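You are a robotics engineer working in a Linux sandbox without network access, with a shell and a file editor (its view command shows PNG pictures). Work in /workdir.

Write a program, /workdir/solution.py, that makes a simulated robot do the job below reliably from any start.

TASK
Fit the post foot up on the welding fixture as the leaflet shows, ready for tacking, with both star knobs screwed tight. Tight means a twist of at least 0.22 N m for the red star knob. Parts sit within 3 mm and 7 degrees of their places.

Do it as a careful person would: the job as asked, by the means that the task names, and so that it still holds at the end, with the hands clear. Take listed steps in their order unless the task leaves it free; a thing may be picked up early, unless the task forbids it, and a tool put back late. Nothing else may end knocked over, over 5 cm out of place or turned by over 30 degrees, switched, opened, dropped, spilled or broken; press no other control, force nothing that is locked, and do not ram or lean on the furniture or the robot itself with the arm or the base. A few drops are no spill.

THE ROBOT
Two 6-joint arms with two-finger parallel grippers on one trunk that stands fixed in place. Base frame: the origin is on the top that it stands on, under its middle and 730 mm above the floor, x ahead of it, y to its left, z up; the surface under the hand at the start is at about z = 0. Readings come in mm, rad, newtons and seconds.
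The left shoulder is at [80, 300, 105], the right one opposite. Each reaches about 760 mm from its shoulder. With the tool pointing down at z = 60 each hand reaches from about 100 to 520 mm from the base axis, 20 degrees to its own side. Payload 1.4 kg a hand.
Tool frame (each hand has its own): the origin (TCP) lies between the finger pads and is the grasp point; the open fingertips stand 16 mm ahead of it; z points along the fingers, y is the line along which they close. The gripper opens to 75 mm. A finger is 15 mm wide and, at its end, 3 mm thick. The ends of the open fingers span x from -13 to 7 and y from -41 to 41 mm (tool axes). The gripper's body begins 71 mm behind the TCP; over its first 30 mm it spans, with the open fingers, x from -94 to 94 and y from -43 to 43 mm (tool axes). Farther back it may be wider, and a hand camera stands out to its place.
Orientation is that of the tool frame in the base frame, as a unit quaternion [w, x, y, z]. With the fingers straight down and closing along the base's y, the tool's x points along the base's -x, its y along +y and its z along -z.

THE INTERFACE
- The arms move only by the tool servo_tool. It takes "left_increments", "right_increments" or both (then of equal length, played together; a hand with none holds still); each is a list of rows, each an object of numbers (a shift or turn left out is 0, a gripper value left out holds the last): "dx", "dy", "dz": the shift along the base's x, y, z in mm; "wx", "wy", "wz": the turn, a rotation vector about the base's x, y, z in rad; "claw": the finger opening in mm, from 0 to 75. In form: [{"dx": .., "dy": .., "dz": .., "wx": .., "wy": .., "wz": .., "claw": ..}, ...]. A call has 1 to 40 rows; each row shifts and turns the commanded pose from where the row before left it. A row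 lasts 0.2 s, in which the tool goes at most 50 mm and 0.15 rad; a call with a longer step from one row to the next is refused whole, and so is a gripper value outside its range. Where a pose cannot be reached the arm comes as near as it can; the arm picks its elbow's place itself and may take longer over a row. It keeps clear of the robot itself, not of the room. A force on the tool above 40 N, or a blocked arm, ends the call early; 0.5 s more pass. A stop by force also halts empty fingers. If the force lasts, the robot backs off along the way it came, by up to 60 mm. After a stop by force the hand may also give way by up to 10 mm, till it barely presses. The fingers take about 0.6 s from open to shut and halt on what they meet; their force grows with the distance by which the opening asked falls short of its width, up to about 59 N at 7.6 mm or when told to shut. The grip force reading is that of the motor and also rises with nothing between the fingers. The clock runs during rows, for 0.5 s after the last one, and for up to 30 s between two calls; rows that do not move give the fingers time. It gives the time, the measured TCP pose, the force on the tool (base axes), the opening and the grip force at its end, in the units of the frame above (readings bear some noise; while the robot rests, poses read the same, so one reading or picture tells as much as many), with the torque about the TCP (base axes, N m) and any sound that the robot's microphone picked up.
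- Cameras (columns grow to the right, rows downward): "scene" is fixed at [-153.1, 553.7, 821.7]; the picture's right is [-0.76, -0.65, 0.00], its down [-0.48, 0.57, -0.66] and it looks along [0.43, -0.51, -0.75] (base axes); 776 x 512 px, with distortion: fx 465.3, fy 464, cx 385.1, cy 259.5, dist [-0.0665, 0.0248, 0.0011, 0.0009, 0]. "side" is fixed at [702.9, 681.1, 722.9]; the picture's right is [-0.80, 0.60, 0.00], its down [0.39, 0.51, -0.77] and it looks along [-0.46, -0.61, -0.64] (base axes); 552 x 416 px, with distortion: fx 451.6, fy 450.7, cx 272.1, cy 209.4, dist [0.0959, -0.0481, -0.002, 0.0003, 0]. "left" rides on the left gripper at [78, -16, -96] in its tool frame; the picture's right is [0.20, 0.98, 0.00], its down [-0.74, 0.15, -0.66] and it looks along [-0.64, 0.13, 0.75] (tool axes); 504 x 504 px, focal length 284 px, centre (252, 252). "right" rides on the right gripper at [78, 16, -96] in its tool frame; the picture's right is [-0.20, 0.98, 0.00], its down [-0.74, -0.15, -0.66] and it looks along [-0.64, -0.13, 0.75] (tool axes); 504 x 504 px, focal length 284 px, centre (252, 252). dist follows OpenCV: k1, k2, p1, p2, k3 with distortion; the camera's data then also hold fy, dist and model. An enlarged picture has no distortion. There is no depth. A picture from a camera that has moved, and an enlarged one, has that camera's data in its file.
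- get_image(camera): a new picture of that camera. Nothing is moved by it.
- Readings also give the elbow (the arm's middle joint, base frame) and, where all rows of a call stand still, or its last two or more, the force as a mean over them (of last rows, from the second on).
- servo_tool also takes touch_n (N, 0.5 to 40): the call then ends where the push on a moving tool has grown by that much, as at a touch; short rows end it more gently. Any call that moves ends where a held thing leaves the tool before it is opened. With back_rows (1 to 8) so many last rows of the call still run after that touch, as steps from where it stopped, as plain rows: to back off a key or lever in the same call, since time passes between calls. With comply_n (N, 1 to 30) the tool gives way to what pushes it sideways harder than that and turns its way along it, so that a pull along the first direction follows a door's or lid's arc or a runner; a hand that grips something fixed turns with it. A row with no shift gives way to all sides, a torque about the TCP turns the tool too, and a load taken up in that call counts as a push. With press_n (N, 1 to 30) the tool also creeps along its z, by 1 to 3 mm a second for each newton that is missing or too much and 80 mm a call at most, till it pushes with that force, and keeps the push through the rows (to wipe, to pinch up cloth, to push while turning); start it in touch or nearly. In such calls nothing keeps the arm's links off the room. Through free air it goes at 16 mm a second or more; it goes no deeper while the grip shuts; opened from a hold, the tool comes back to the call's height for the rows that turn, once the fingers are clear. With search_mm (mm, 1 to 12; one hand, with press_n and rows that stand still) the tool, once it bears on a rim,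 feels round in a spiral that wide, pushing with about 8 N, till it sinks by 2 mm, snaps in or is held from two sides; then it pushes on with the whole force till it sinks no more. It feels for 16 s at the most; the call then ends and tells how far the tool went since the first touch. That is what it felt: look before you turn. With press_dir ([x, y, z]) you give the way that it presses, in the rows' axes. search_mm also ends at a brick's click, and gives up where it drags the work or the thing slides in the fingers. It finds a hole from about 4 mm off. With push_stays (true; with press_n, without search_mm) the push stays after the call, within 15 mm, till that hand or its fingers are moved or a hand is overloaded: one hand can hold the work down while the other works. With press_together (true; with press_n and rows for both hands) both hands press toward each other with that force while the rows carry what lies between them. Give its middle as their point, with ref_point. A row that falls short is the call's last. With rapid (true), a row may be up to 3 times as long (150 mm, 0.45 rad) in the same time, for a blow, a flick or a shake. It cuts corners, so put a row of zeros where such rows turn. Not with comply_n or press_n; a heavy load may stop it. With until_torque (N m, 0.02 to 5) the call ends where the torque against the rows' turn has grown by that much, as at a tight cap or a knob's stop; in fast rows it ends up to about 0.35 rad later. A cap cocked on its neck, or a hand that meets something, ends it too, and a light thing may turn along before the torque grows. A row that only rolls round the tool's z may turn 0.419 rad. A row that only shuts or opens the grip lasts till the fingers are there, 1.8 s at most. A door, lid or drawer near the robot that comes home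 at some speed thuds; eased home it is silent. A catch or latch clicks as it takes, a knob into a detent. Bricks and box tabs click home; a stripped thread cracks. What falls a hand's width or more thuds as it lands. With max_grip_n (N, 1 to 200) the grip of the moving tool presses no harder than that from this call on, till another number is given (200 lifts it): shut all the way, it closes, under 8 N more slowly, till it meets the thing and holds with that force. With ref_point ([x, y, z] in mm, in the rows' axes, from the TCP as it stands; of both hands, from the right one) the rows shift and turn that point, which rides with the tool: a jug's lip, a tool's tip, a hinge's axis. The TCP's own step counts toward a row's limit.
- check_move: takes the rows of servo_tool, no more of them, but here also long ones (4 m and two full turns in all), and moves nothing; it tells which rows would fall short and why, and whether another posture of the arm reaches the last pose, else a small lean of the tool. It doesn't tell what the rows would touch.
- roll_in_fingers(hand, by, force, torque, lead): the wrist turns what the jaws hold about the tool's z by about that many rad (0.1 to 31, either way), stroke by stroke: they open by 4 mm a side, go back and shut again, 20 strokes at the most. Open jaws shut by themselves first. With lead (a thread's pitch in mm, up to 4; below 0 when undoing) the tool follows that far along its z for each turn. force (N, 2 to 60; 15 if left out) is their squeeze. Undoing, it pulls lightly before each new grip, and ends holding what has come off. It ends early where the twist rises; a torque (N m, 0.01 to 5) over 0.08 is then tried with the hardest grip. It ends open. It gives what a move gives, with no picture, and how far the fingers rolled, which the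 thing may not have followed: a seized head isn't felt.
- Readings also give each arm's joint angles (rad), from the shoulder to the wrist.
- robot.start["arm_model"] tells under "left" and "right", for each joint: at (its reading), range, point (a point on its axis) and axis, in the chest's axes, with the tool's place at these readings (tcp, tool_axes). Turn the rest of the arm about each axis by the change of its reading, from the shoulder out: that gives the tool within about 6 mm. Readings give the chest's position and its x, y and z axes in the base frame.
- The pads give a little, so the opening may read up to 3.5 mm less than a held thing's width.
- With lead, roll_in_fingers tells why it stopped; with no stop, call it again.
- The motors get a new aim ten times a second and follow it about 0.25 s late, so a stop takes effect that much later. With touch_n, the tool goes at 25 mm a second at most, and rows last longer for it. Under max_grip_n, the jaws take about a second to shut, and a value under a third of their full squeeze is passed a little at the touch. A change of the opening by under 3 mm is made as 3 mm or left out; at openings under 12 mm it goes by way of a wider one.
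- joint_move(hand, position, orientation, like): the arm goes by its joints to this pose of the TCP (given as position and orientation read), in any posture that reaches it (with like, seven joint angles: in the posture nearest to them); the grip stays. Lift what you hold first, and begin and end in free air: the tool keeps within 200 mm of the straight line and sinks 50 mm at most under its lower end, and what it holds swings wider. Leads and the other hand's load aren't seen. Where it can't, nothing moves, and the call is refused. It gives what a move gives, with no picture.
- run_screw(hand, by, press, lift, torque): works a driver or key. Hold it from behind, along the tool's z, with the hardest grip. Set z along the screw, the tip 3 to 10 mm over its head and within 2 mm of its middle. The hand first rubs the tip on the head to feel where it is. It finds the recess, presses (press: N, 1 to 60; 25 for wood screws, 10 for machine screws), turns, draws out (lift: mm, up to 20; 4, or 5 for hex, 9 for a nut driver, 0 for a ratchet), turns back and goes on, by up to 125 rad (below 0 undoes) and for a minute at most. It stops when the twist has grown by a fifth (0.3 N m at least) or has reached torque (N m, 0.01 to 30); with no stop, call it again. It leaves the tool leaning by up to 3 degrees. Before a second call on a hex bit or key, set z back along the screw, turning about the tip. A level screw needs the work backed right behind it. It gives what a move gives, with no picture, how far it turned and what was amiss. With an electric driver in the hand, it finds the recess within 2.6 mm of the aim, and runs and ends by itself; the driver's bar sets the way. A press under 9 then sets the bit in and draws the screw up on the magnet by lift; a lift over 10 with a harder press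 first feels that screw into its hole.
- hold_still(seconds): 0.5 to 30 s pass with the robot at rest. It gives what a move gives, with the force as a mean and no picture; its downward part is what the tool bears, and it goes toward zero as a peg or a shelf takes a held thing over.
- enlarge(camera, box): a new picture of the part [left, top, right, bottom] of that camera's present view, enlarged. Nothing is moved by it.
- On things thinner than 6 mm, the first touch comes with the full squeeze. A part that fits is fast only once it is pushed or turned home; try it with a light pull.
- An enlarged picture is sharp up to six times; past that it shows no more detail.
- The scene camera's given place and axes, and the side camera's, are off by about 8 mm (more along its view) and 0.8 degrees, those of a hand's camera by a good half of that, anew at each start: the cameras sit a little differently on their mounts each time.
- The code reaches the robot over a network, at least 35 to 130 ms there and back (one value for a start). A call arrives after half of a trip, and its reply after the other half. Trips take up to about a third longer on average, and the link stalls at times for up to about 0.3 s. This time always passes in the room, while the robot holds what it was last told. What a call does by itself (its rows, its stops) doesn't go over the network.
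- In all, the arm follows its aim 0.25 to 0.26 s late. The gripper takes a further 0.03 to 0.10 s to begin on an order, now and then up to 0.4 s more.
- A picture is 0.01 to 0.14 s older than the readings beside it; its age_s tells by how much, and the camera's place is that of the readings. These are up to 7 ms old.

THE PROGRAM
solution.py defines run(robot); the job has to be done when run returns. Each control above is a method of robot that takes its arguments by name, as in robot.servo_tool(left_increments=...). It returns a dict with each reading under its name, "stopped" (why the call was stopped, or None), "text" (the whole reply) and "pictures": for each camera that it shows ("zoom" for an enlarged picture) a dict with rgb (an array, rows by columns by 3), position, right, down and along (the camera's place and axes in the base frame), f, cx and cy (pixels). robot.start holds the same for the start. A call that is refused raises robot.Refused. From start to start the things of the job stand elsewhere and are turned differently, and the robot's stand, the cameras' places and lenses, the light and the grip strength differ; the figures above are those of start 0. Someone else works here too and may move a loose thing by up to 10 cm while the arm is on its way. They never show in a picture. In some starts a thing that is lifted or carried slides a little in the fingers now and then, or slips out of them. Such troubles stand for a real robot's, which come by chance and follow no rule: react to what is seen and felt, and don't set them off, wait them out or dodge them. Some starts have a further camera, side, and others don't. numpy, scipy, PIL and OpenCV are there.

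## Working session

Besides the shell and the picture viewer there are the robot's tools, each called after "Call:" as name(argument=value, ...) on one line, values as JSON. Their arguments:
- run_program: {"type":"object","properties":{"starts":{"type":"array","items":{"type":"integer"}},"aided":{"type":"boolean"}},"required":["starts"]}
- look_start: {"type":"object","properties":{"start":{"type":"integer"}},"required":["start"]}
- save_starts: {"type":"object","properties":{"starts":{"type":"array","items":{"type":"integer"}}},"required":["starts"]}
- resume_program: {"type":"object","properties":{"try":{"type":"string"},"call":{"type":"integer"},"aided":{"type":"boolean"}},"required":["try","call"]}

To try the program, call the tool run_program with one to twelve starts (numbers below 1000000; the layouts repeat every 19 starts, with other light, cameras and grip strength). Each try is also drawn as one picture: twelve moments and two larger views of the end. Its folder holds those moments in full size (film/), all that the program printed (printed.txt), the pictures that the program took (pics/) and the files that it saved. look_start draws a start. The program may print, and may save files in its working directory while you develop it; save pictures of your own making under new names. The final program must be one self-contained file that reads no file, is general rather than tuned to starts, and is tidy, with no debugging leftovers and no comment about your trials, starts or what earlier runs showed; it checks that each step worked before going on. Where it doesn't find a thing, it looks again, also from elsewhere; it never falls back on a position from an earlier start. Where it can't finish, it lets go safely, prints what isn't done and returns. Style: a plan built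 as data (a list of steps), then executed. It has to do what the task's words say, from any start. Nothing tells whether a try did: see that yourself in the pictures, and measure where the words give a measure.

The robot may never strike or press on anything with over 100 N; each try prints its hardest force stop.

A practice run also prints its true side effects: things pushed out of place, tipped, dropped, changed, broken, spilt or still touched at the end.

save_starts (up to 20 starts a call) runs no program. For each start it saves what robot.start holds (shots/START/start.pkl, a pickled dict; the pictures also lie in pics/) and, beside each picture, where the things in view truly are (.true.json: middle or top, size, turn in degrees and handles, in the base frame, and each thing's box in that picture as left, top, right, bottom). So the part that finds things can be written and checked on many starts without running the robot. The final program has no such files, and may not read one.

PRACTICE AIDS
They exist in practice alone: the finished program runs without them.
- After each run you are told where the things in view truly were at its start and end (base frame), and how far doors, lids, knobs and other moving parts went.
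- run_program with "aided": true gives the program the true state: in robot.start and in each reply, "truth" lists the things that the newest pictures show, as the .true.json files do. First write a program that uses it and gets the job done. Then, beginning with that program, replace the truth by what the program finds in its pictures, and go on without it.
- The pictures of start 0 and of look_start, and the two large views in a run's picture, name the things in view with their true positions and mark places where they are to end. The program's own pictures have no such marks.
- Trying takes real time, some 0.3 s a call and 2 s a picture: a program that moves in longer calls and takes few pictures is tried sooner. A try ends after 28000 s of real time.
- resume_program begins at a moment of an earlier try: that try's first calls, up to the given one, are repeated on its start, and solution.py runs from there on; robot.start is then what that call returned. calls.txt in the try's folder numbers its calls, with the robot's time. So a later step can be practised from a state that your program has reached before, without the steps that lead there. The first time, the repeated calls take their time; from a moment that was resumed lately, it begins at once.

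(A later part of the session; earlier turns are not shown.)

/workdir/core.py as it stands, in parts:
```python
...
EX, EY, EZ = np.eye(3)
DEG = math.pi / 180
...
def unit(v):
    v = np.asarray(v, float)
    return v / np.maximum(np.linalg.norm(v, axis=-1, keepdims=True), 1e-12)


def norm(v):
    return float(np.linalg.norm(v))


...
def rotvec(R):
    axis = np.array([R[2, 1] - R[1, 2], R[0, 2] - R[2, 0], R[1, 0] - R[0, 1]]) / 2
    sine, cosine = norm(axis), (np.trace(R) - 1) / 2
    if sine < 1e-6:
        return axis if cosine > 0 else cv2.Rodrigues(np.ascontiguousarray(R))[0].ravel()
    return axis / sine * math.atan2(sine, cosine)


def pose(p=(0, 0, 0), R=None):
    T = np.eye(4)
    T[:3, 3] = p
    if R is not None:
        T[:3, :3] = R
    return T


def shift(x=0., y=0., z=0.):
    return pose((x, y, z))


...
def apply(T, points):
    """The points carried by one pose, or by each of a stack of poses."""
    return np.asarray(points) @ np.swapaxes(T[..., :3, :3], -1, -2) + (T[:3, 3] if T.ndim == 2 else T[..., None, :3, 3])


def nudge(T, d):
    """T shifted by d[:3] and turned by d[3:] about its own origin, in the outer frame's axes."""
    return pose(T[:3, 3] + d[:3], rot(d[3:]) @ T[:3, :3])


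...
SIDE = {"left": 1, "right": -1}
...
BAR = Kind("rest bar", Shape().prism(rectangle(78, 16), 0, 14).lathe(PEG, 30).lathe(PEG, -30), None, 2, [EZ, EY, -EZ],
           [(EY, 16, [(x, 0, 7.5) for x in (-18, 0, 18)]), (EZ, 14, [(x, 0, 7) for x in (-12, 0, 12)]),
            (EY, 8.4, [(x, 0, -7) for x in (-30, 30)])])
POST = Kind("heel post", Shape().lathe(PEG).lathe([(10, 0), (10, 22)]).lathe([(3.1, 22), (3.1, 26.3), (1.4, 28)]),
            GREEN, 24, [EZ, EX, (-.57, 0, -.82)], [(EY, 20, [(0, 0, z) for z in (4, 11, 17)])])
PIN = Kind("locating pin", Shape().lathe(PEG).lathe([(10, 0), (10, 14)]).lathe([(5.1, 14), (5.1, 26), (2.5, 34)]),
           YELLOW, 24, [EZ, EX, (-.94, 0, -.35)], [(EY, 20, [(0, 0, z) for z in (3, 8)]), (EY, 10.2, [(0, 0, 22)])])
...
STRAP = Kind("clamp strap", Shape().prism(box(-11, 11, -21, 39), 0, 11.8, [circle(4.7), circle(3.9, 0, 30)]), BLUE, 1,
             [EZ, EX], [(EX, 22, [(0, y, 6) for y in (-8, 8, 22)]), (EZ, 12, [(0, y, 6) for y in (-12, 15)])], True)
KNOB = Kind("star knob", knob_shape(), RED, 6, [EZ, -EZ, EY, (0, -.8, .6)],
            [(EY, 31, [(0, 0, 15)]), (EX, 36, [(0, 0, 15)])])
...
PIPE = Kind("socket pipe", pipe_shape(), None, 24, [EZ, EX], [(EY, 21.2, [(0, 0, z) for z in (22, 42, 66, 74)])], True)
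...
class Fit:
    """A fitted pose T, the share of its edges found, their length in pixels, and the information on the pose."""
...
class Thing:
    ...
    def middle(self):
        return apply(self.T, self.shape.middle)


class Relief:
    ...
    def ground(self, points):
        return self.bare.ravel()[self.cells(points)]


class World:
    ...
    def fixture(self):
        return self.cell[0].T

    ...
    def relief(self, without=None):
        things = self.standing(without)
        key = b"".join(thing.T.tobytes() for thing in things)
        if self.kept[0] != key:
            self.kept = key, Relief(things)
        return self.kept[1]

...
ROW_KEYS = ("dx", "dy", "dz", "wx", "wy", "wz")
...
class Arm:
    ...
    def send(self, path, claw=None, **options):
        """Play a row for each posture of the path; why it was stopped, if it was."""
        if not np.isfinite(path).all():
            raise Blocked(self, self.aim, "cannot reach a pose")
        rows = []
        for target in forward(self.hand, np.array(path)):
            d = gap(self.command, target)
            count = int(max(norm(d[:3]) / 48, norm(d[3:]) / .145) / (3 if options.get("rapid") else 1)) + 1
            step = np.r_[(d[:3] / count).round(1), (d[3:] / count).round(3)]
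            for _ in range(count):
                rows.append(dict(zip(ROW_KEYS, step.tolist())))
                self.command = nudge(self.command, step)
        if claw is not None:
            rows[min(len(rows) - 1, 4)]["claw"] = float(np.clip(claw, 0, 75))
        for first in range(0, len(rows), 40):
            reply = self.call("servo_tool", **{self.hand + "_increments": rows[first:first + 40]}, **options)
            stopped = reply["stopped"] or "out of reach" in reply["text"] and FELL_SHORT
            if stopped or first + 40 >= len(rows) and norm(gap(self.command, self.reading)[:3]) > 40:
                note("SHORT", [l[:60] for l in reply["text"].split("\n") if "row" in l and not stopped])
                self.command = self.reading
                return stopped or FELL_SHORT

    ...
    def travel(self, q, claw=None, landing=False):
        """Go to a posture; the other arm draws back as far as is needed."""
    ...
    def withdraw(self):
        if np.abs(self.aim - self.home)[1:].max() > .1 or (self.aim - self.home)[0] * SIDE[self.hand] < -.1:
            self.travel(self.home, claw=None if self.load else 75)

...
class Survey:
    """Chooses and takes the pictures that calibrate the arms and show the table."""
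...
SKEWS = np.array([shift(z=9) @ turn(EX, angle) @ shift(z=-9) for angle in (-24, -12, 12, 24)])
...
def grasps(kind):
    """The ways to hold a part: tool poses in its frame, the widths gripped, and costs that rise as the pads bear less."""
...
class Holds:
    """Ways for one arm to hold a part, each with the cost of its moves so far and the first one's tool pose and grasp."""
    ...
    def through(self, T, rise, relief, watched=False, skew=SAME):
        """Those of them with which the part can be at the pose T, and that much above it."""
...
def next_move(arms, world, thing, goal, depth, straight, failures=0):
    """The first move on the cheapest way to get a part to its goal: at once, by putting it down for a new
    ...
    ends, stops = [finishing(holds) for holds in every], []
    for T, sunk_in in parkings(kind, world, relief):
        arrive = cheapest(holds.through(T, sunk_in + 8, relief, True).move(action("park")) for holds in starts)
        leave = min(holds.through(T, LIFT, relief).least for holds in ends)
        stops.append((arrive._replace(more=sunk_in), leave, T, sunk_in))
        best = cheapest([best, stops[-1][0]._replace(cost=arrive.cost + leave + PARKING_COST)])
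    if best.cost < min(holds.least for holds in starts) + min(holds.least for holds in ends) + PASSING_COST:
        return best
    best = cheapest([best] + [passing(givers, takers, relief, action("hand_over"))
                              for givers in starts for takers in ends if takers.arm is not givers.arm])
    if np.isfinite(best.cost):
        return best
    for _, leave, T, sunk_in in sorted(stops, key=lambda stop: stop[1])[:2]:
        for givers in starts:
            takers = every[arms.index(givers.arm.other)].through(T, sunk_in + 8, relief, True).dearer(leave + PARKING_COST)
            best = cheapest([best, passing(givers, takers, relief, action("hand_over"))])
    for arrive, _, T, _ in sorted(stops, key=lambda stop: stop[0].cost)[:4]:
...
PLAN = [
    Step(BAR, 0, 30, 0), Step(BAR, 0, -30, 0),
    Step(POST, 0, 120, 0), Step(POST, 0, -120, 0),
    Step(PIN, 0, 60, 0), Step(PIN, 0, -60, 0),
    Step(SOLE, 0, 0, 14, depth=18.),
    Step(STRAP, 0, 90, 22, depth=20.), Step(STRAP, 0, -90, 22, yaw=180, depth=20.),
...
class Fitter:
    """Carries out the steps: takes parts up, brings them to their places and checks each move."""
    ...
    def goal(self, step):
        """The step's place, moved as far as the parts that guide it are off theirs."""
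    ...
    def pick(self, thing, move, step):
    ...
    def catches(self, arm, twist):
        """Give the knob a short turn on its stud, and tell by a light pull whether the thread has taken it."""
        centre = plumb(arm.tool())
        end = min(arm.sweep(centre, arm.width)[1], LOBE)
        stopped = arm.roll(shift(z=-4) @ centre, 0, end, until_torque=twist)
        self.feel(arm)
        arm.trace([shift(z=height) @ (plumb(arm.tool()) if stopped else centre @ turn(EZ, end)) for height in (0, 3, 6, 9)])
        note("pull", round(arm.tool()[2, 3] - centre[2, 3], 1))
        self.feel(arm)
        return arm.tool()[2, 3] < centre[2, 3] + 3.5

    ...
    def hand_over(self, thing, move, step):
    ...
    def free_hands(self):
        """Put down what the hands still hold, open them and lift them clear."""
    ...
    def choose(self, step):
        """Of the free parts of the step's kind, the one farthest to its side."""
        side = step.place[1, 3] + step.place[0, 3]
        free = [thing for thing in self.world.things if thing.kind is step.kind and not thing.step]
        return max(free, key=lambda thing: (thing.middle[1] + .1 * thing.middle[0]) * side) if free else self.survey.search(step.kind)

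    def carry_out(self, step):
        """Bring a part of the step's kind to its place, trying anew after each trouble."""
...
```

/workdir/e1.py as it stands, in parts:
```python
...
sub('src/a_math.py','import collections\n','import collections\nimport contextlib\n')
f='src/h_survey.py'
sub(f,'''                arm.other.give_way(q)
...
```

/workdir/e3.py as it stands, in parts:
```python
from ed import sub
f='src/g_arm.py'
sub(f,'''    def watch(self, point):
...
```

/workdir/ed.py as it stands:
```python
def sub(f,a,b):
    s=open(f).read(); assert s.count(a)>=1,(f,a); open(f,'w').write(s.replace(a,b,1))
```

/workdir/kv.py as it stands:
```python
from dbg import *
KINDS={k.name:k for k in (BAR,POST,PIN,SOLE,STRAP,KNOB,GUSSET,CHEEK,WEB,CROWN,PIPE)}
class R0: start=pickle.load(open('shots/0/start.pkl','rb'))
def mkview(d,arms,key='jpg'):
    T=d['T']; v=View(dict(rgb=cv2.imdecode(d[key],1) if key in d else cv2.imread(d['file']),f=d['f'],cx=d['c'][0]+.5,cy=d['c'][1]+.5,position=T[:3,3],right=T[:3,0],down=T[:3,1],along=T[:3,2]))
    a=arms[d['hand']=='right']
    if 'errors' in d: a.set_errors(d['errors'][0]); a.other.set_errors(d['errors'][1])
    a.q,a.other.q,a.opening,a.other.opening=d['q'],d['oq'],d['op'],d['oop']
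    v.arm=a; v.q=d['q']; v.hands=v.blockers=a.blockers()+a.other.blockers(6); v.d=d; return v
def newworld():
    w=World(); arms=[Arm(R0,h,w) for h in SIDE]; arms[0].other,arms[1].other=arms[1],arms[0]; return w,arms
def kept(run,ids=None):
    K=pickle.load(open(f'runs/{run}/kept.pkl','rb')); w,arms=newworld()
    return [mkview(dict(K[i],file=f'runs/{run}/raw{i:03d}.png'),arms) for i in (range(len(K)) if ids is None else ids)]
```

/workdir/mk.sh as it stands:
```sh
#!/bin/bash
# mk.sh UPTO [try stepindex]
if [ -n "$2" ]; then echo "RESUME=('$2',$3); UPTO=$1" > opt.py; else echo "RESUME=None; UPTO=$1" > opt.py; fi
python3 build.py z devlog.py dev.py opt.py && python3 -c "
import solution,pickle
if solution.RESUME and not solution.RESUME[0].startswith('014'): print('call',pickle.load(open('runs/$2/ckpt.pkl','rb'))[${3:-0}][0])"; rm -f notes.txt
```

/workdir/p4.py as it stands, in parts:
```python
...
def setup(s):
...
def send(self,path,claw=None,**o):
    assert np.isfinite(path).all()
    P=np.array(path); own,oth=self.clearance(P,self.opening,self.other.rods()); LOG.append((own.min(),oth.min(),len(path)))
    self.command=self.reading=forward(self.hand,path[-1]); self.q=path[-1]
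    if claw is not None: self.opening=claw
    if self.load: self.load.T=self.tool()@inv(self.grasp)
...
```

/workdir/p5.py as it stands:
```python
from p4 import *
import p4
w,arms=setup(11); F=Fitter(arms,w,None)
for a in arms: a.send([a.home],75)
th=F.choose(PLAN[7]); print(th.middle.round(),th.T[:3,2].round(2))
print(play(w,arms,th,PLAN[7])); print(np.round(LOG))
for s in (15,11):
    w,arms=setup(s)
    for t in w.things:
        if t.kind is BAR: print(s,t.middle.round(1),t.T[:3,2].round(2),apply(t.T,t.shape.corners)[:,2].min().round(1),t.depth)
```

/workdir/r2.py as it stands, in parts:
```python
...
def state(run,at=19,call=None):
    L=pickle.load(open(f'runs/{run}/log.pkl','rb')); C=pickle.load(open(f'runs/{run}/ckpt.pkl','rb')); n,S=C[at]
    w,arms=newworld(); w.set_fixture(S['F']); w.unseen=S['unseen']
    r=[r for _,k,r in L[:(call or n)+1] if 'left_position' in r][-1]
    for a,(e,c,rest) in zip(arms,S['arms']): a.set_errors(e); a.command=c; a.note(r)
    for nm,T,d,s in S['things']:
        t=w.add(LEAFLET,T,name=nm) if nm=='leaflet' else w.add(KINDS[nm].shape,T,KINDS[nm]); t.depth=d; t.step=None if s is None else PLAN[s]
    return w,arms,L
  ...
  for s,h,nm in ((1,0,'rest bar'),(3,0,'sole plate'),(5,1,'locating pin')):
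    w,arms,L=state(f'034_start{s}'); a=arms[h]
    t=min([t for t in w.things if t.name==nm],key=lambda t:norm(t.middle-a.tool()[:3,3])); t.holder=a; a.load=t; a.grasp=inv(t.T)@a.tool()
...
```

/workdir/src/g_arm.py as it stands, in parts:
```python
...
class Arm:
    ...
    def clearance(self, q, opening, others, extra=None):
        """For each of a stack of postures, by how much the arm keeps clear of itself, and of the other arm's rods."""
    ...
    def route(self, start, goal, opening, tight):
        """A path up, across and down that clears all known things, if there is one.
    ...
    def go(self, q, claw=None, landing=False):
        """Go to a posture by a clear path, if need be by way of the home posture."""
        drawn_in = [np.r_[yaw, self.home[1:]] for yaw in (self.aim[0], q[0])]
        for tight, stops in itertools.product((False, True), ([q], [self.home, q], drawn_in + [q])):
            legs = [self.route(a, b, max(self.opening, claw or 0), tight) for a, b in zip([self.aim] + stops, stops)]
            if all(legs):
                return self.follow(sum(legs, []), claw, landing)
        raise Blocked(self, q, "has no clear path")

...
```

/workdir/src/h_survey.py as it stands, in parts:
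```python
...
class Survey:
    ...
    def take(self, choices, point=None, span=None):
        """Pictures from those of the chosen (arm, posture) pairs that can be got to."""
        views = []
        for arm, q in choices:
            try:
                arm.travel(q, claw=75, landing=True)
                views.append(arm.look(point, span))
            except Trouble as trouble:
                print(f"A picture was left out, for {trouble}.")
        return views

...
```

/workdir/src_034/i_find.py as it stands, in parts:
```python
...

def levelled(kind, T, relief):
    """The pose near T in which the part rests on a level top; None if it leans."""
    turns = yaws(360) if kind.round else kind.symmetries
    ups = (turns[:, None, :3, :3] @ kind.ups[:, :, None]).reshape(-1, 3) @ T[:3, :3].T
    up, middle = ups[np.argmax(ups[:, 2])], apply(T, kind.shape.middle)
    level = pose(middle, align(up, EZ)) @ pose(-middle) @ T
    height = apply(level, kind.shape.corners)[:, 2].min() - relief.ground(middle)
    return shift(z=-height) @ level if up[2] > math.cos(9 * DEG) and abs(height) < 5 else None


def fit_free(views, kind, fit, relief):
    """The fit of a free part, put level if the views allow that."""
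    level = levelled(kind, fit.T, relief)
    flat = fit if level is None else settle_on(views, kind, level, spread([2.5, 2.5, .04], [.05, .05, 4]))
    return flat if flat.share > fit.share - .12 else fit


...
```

```bash
cd /workdir && cat > e4.py <<'E'
from ed import sub
sub('src/g_arm.py',"self.route(a, b, max(self.opening, claw or 0), tight)","self.route(a, b, claw or self.opening, tight)")
f='src/i_find.py'
sub(f,'''def levelled(kind, T, relief):
    """The pose near T in which the part rests on a level top; None if it leans."""''','''def levelled(kind, T, relief, eye):
    """The pose near T, and in line with it from the eye, in which the part rests on a level top; None if it leans."""''')
sub(f,'''    height = apply(level, kind.shape.corners)[:, 2].min() - relief.ground(middle)
    return shift(z=-height) @ level if up[2] > math.cos(9 * DEG) and abs(height) < 5 else None''','''    lowest, sight = apply(level, kind.shape.corners)[:, 2].min(), unit(eye - middle)
    height = lowest - relief.ground(middle)
    rests = up[2] > math.cos(9 * DEG) and (abs(height) < 5 or lowest < 0)
    return pose(-height * sight / max(sight[2], .5)) @ level if rests else None''')
sub(f,"levelled(kind, fit.T, relief)","levelled(kind, fit.T, relief, np.mean([view.eye for view in views], 0))")
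sub('p4.py',"own,oth=self.clearance(P,self.opening,","own,oth=self.clearance(P,claw or self.opening,")
E
python3 e4.py; python3 build.py z; python3 p5.py | head -4; (python3 p4.py "[0,6,10,12]" > /tmp/a.txt 2>&1 &  python3 p4.py "[13,14,16,17]" > /tmp/b.txt 2>&1; wait; cat /tmp/a.txt /tmp/b.txt)
```

```text
[144. 323.   6.] [-0. -0.  1.]
 piL-23(12.6)o10 paL-19w piR10o16 seR10v0.5w
[[  8. 390.  15.]
 [  8. 395.   2.]
0 15 bar piL10(1.5) seL10w|bar piL-10(1.8) seL-10v0.5w|post piL10(1.4) seL10w|post piR9(1.9) seR10w|pin piL-19(3.8) seL-19w|pin piL-40(5.1) seL-40v0.3w|sole piR0(1.2) seR0w|strap piL0(3.6) seL0v0.5w|strap piR9(1.8) seR10w|knob piL0(1.7) seL0w|knob piR1(2.4)o16 seR0w|gusset piR0(1.0) seR0v0.5wW|gusset piR-9(2.3) seR-10v0.5|cheek piR9(1.2) seR10v0.6w|cheek piR9(1.2) seR10v0.6|web piR10(1.3) seR10|web piR9(1.3) seR10|crown piR10(1.8) seR10|pipe piR20(2.3) seR19
6 14 bar piR10(1.7) seR10w|bar piL39(6.4) seL40v0.3w|post piL10(1.5) seL10w|post piR9(1.5) seR10w|pin piL10(3.0) seL10v0.5w|pin piR10(2.0) seR10w|sole piR0(1.3) seR0|strap piL19(2.6) seL19w|strap piR-10(1.7) seR-10w|knob piL10(6.8) paL10w piR0 seR0w|knob piR0(1.7) seR0|gusset piR0(1.1) seR0v0.5w|gusset piR0(1.0) seR0v0.6|cheek piR10(1.2) seR10|cheek piR10(1.2) seR10|web piR9(1.4) seR10|web piR10(1.4) seR10|crown piR10(2.2) seR10|pipe piR20(2.4) seR19v0.6
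10 17 bar piL0(1.4) seL0w|bar !!!NONE|post piL-29(2.2) seL-29w|post piL10(1.4) seL10w|pin piL10(2.1) seL10|pin piL10(2.1) seL10|sole piL20(1.9) seL19w|strap piL-19(3.1) seL-19|strap piL-9(2.6) seL-10v0.5w|knob piL0(2.0)o10 seL0v0.6w|knob piL-4(2.7)o16 seL0w|gusset piR19(6.8) paR19w piL0 seL0v0.6w|gusset piR20(1.8) seR19w|cheek piL10(1.4) seL10w|cheek piL10(1.2) seL10w|web piL-20(2.3) seL-19w|web piL-10(1.9) seL-10w|crown piR29(3.8) seR30v0.4w|pipe piL56(6.4)o10 seL-59wW
Traceback (most recent call last):
  File "/workdir/p4.py", line 55, in <module>
    w,arms=setup(s); t=time.time(); res=[]; F=Fitter(arms,w,None)
           ~~~~~^^^
  File "/workdir/p4.py", line 9, in setup
    run=f'runs/014_start{s}'; D,V,w,arms=sv.load(run); w.set_fixture(D['F']); w.unseen=60
                                         ~~~~~~~^^^^^
  File "/workdir/sv.py", line 3, in load
    D=pickle.load(open(run+'/survey.pkl','rb')); s=int(run.split('start')[-1])%19
                  ~~~~^^^^^^^^^^^^^^^^^^^^^^^^
FileNotFoundError: [Errno 2] No such file or directory: 'runs/014_start12/survey.pkl'
13 15 bar piL9(1.6) seL10w|bar piL9(1.7) seL10|post piL50(4.6)o10 seL-40|post piR9(1.7) seR10v0.3w|pin piL20(3.1) seL19w|pin piL9(2.1) seL10w|sole piR9(1.4) seR10w|strap piL29(4.7)o10 seL30w|strap piR9(1.7) seR10w|knob piL-2(2.0) seL0w|knob piR0(1.4) seR0w|gusset piR9(1.1) seR10v0.6wW|gusset piR0(1.2) seR0v0.5w|cheek piR8(1.2) seR10v0.6|cheek piR9(1.2) seR10v0.5|web piR10(1.7) seR10|web piR10(2.0) seR10|crown piR10(1.8) seR10|pipe piR19(2.4) seR19
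Traceback (most recent call last):
  File "/workdir/p4.py", line 55, in <module>
    w,arms=setup(s); t=time.time(); res=[]; F=Fitter(arms,w,None)
           ~~~~~^^^
  File "/workdir/p4.py", line 9, in setup
    run=f'runs/014_start{s}'; D,V,w,arms=sv.load(run); w.set_fixture(D['F']); w.unseen=60
                                         ~~~~~~~^^^^^
  File "/workdir/sv.py", line 3, in load
    D=pickle.load(open(run+'/survey.pkl','rb')); s=int(run.split('start')[-1])%19
                  ~~~~^^^^^^^^^^^^^^^^^^^^^^^^
FileNotFoundError: [Errno 2] No such file or directory: 'runs/014_start14/survey.pkl'
```

```bash
cd /workdir && python3 p4.py "[16,17]" 2>&1 | cut -c1-800; cat > p5.py <<'E'
from p4 import *
w,arms=setup(10); F=Fitter(arms,w,None); print(w.fixture[:3,3])
for t in w.things:
    if t.kind and t.kind in (BAR,PIPE,KNOB,POST,PIN,STRAP): print(t.name,t.middle.round(1),t.T[:3,2].round(2),t.T[:3,0].round(2),apply(t.T,t.shape.corners)[:,2].min().round(1))
for th in [t for t in w.things if t.kind is BAR]:
  for a in arms:
    G,width,cost=grasps(BAR); h=Holds(a,BAR,G,width,cost); rel=w.relief(th)
    print(a.hand,len(h.through(th.T,22,rel).G),[len(h.through(th.T,22,rel,skew=s).G) for s in SKEWS],len(h.through(w.fixture@PLAN[1].place,21,rel,True).G))
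E
python3 p5.py
```

```text
16 17 bar piL0(1.4) seL0w|bar piL0(1.3) seL0|post piL0(1.4) seL0|post piL9(1.4) seL10w|pin piL10(2.1) seL10|pin piL10(2.0) seL10|sole piL10(1.2) seL10w|strap piL29(4.9)o10 seL30w|strap piL10(1.7) seL10|knob piL0(1.6) seL0v0.5|knob piL0(1.4) seL0v0.4w|gusset piR10(6.4) paR10v0.0w piL0 seL0v0.6w|gusset piR10(2.1) seR10v0.0w|cheek piL10(1.2) seL10w|cheek piL10(1.2) seL10w|web piL0(1.8) seL0w|web piL10(1.5) seL10w|crown piR19(3.4) seR19v0.0w|pipe piL9(2.2) seL10w
17 19 bar piL0(20.1)o16 haL-68o24 paR19v0.0w piL0 seL0w|bar piL10(1.6) seL10|post piL10(1.4) seL10|post piL10(1.5) seL10w|pin piL10(2.3) seL10|pin piL10(2.4) seL10|sole piL20(2.2) seL19w|strap piL9(2.2) seL10|strap piL-20(2.6) seL-19|knob piL0(1.5) seL0|knob piL0(1.6) seL0w|gusset piR20(6.9) paR19v0.6w piL0 seL0v0.6w|gusset piR20(1.9) seR19v0.6w|cheek piL19(1.7) seL19w|cheek piL10(1.3) seL10w|web piL-19(2.4) seL-19w|web piL-20(2.1) seL-19w|crown piR29(4.9) seR30v0.6w|pipe piL19(2.4) seL19v0.6w
[299.28422076 181.61403556  24.        ]
star knob [497.2 328.5  10.8] [0. 0. 1.] [ 0.92  0.38 -0.  ] -0.0
star knob [392.6 107.3   8.4] [ 0.06 -0.05  1.  ] [ 0.82  0.57 -0.02] -3.1
clamp strap [541.3 508.5   5.9] [0. 0. 1.] [ 0.51  0.86 -0.  ] 0.0
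clamp strap [128.4 172.7   5.9] [-0.  0.  1.] [-0.99  0.1  -0.  ] 0.0
heel post [490.5 629.9  19.5] [-0. -0.  1.] [ 1. -0.  0.] -1.0
heel post [446.5 235.5  19.5] [-0.  0.  1.] [1. 0. 0.] -1.0
locating pin [501.5 243.8  22.5] [-0.  0.  1.] [1. 0. 0.] -1.0
locating pin [493.  446.   22.5] [-0. -0.  1.] [ 1. -0.  0.] -1.0
rest bar [155.9 569.6  12.5] [0. 0. 1.] [ 0.3   0.95 -0.  ] -1.0
rest bar [549.4 327.5  14.2] [-0.21 -0.06  0.98] [-0.06  1.    0.04] -0.9
socket pipe [545.8 316.8  35.3] [-0.07 -0.99 -0.14] [ 0.01 -0.14  0.99] 19.5
left 118 [255, 117, 118, 100] 66
right 0 [0, 0, 0, 0] 55
left 0 [0, 0, 0, 0] 66
right 0 [0, 0, 0, 0] 55
```

Call:
look_start(start=10)

```text
clock: 0.0
left_position: [397.2, 294.2, 114.4]
left_orientation: [-0.007, -0.003, 1.0, -0.007]
left_contact_force: [0.6, 0.3, 0.0]
left_moment: [-0.03, 0.01, -0.03]
left_gripper_width: 75.1
left_finger_force: 0.0
left_joint angles: [0.009, 0.44, 0.0, 1.33, 1.384, 1.557, 0.014]
left_elbow: [192.0, 299.1, 344.0]
right_position: [397.7, -295.1, 122.2]
right_orientation: [-0.01, 0.004, 1.0, 0.006]
right_contact_force: [0.4, 0.3, 0.1]
right_moment: [-0.01, -0.02, -0.01]
right_gripper_width: 75.1
right_finger_force: 0.1
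right_joint angles: [0.007, 0.452, 0.0, 1.285, 1.426, 1.557, 0.014]
right_elbow: [195.0, -298.8, 342.9]
chest position: [0.0, -0.0, 104.9]
chest axes: [[1.0, 0.0, 0.0], [0.0, 1.0, 0.0], [0.0, 0.0, 1.0]]
pictures: runs/036_start10/pics/000_scene.png, runs/036_start10/pics/000_right.png, runs/036_start10/pics/000_left.png, runs/036_start10/pics/000_side.png
```

View /workdir/runs/036_start10/pics/000_scene.png

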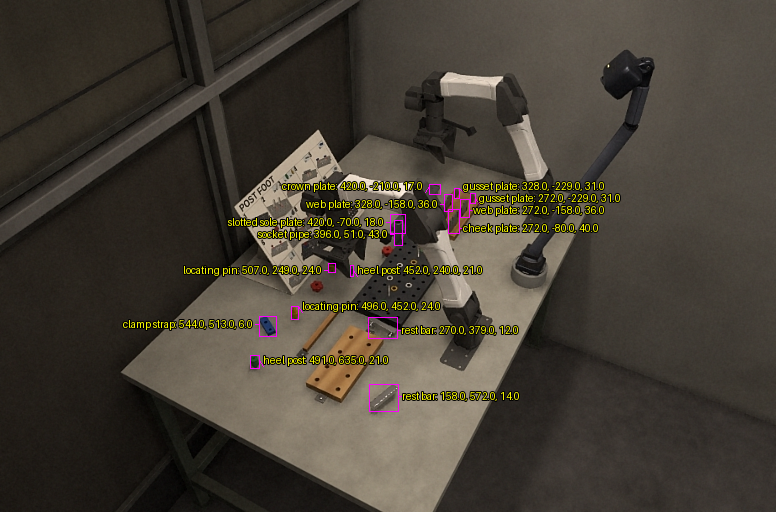

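View /workdir/runs/036_start10/pics/000_left.png

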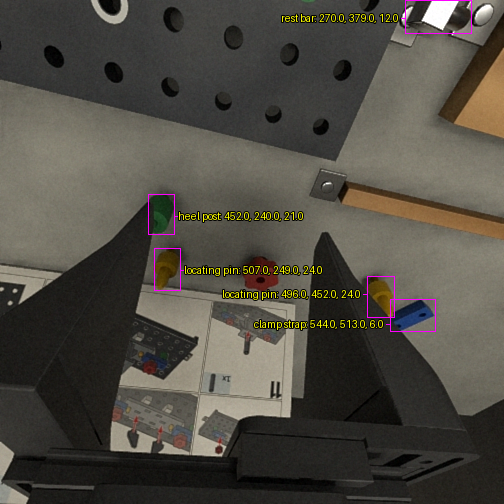

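```bash
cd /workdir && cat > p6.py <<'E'
# mock run of the Fitter: ideal robot, ideal vision
import sys,os,time
from r2 import *
import core
core.note=lambda *a:None
def quat(R): v=rotvec(R); a=norm(v); return np.r_[np.cos(a/2),unit(v)*np.sin(a/2)]
class Rob:
    Refused=KeyError
    def __init__(s,arms): s.arms=arms; s.T={a.hand:a.reading for a in arms}; s.op={a.hand:75. for a in arms}; s.n=0; s.tw=0
    def reply(s):
        r=dict(stopped=None,text='')
        for h in SIDE: r.update({h+'_position':s.T[h][:3,3],h+'_orientation':quat(s.T[h][:3,:3]),h+'_gripper_width':s.op[h],h+'_contact_force':[0,0,0],h+'_moment':[0,0,s.tw]})
        return r
    def servo_tool(s,**k):
        s.n+=1
        for a in s.arms:
            for row in k.get(a.hand+'_increments',[]):
                s.T[a.hand]=nudge(s.T[a.hand],np.array([row.get(x,0) for x in ROW_KEYS],float))
                if 'claw' in row: s.op[a.hand]=row['claw'] or sys._getframe(3).f_locals.get('width',31)-1
            if k.get(a.hand+'_increments') and sys._getframe(2).f_code.co_name=='send': s.T[a.hand]=a.command
        if 'until_torque' in k: s.tw+=.02
        return s.reply()
    def get_image(s,camera,box=None): return dict(pictures={'a':dict(rgb=np.zeros((504,504,3)),f=284,cx=252,cy=252,position=(0,0,0),right=EX,down=EY,along=EZ)})
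    enlarge=get_image
def ideal(T): f=Fit(T,.8,500); f.surprise=0; return f
core.settle_on=lambda v,k,T,*a: ideal(T)
core.locate=lambda v,g,T,*a: ideal(T)
old=Fitter.catches
def catches(s,arm,tw): arm.robot.tw=0; old(s,arm,tw); return True
Fitter.catches=catches
for s in eval(sys.argv[1]):
    w,arms,_=state(f'034_start{s}',0); rob=Rob(arms); F=Fitter(arms,w,Survey(arms,w))
    for a in arms: a.robot=rob
    core.note=lambda *a: print(*a) if 'TROUBLE' in str(a[0]) else None
    t=time.time()
    th=F.choose(PLAN[0]); m=next_move(arms,w,th,F.goal(PLAN[0]),13,False); F.pick(th,m,PLAN[0]); m=next_move(arms,w,th,F.goal(PLAN[0]),13,False)
    if m.action=='hand_over': F.hand_over(th,m,PLAN[0])
    F.free_hands(); print(th.middle.round(),th.T[:3,2].round(2),time.time()-t)
    for step in PLAN: F.carry_out(step); print(rob.n,end=' ')
    for a in arms: a.withdraw()
    print(time.time()-t)
E
python3 p6.py "[9,8]" 2>&1 | tail -20; python3 -m pyflakes core.py 2>&1 | head
```

```text
TROUBLE no star knob was found

TROUBLE no star knob was found

TROUBLE no star knob was found

TROUBLE no star knob was found
Traceback (most recent call last):
  File "/workdir/p6.py", line 39, in <module>
    for step in PLAN: F.carry_out(step); print(rob.n,end=' ')
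                      ~~~~~~~~~~~^^^^^^
  File "/workdir/core.py", line 2335, in carry_out
    thing, lost = self.choose(step), False
                  ~~~~~~~~~~~^^^^^^
  File "/workdir/core.py", line 2325, in choose
    return max(free, key=lambda thing: (thing.middle[1] + .1 * thing.middle[0]) * side) if free else self.survey.search(step.kind)
                                                                                                     ~~~~~~~~~~~~~~~~~~^^^^^^^^^^^
  File "/workdir/core.py", line 1465, in search
    raise Trouble(f"no {kind.name} was found")
core.Trouble: no star knob was found
python3.13: No module named pyflakes
```

```bash
cd /workdir && timeout 300 python3 p6.py "[9]" 2>&1 | grep -v '^$' | head -8
```

```text
[168. -25.  16.] [0. 0. 1.] 3.8018276691436768
34 44 54 64 77 89 101 125 148 
TROUBLE the knob does not get tight
TROUBLE the knob does not get tight
TROUBLE no star knob was found
TROUBLE the knob does not get tight
TROUBLE no star knob was found
TROUBLE no star knob was found
```

```bash
cd /workdir && sed -i "s/if 'until_torque' in k: s.tw+=.02/if 'until_torque' in k or .2<s.tw<1: s.tw+=.03/" p6.py && timeout 400 python3 p6.py "[9,8]" 2>&1 | grep -v '^$' | head -12
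```

```text
[168. -25.  16.] [0. 0. 1.] 4.204945087432861
34 44 54 64 77 89 101 125 148 194 241 253 264 275 287 297 308 320 330 23.068456411361694
[180.  20.  16.] [-0.  0.  1.] 1.8626360893249512
32 44 57 71 83 95 107 131 144 191 238 251 262 274 286 298 309 321 332 20.412431716918945
```

```bash
cd /workdir && python3 - <<'E'
from ed import sub
sub('src/h_survey.py','''                arm.travel(q, claw=75, landing=True)''','''                arm.other.withdraw()
                arm.travel(q, claw=75, landing=True)''')
E
./mk.sh 19 && cp -r src src_037
```

```text
(no output)
```

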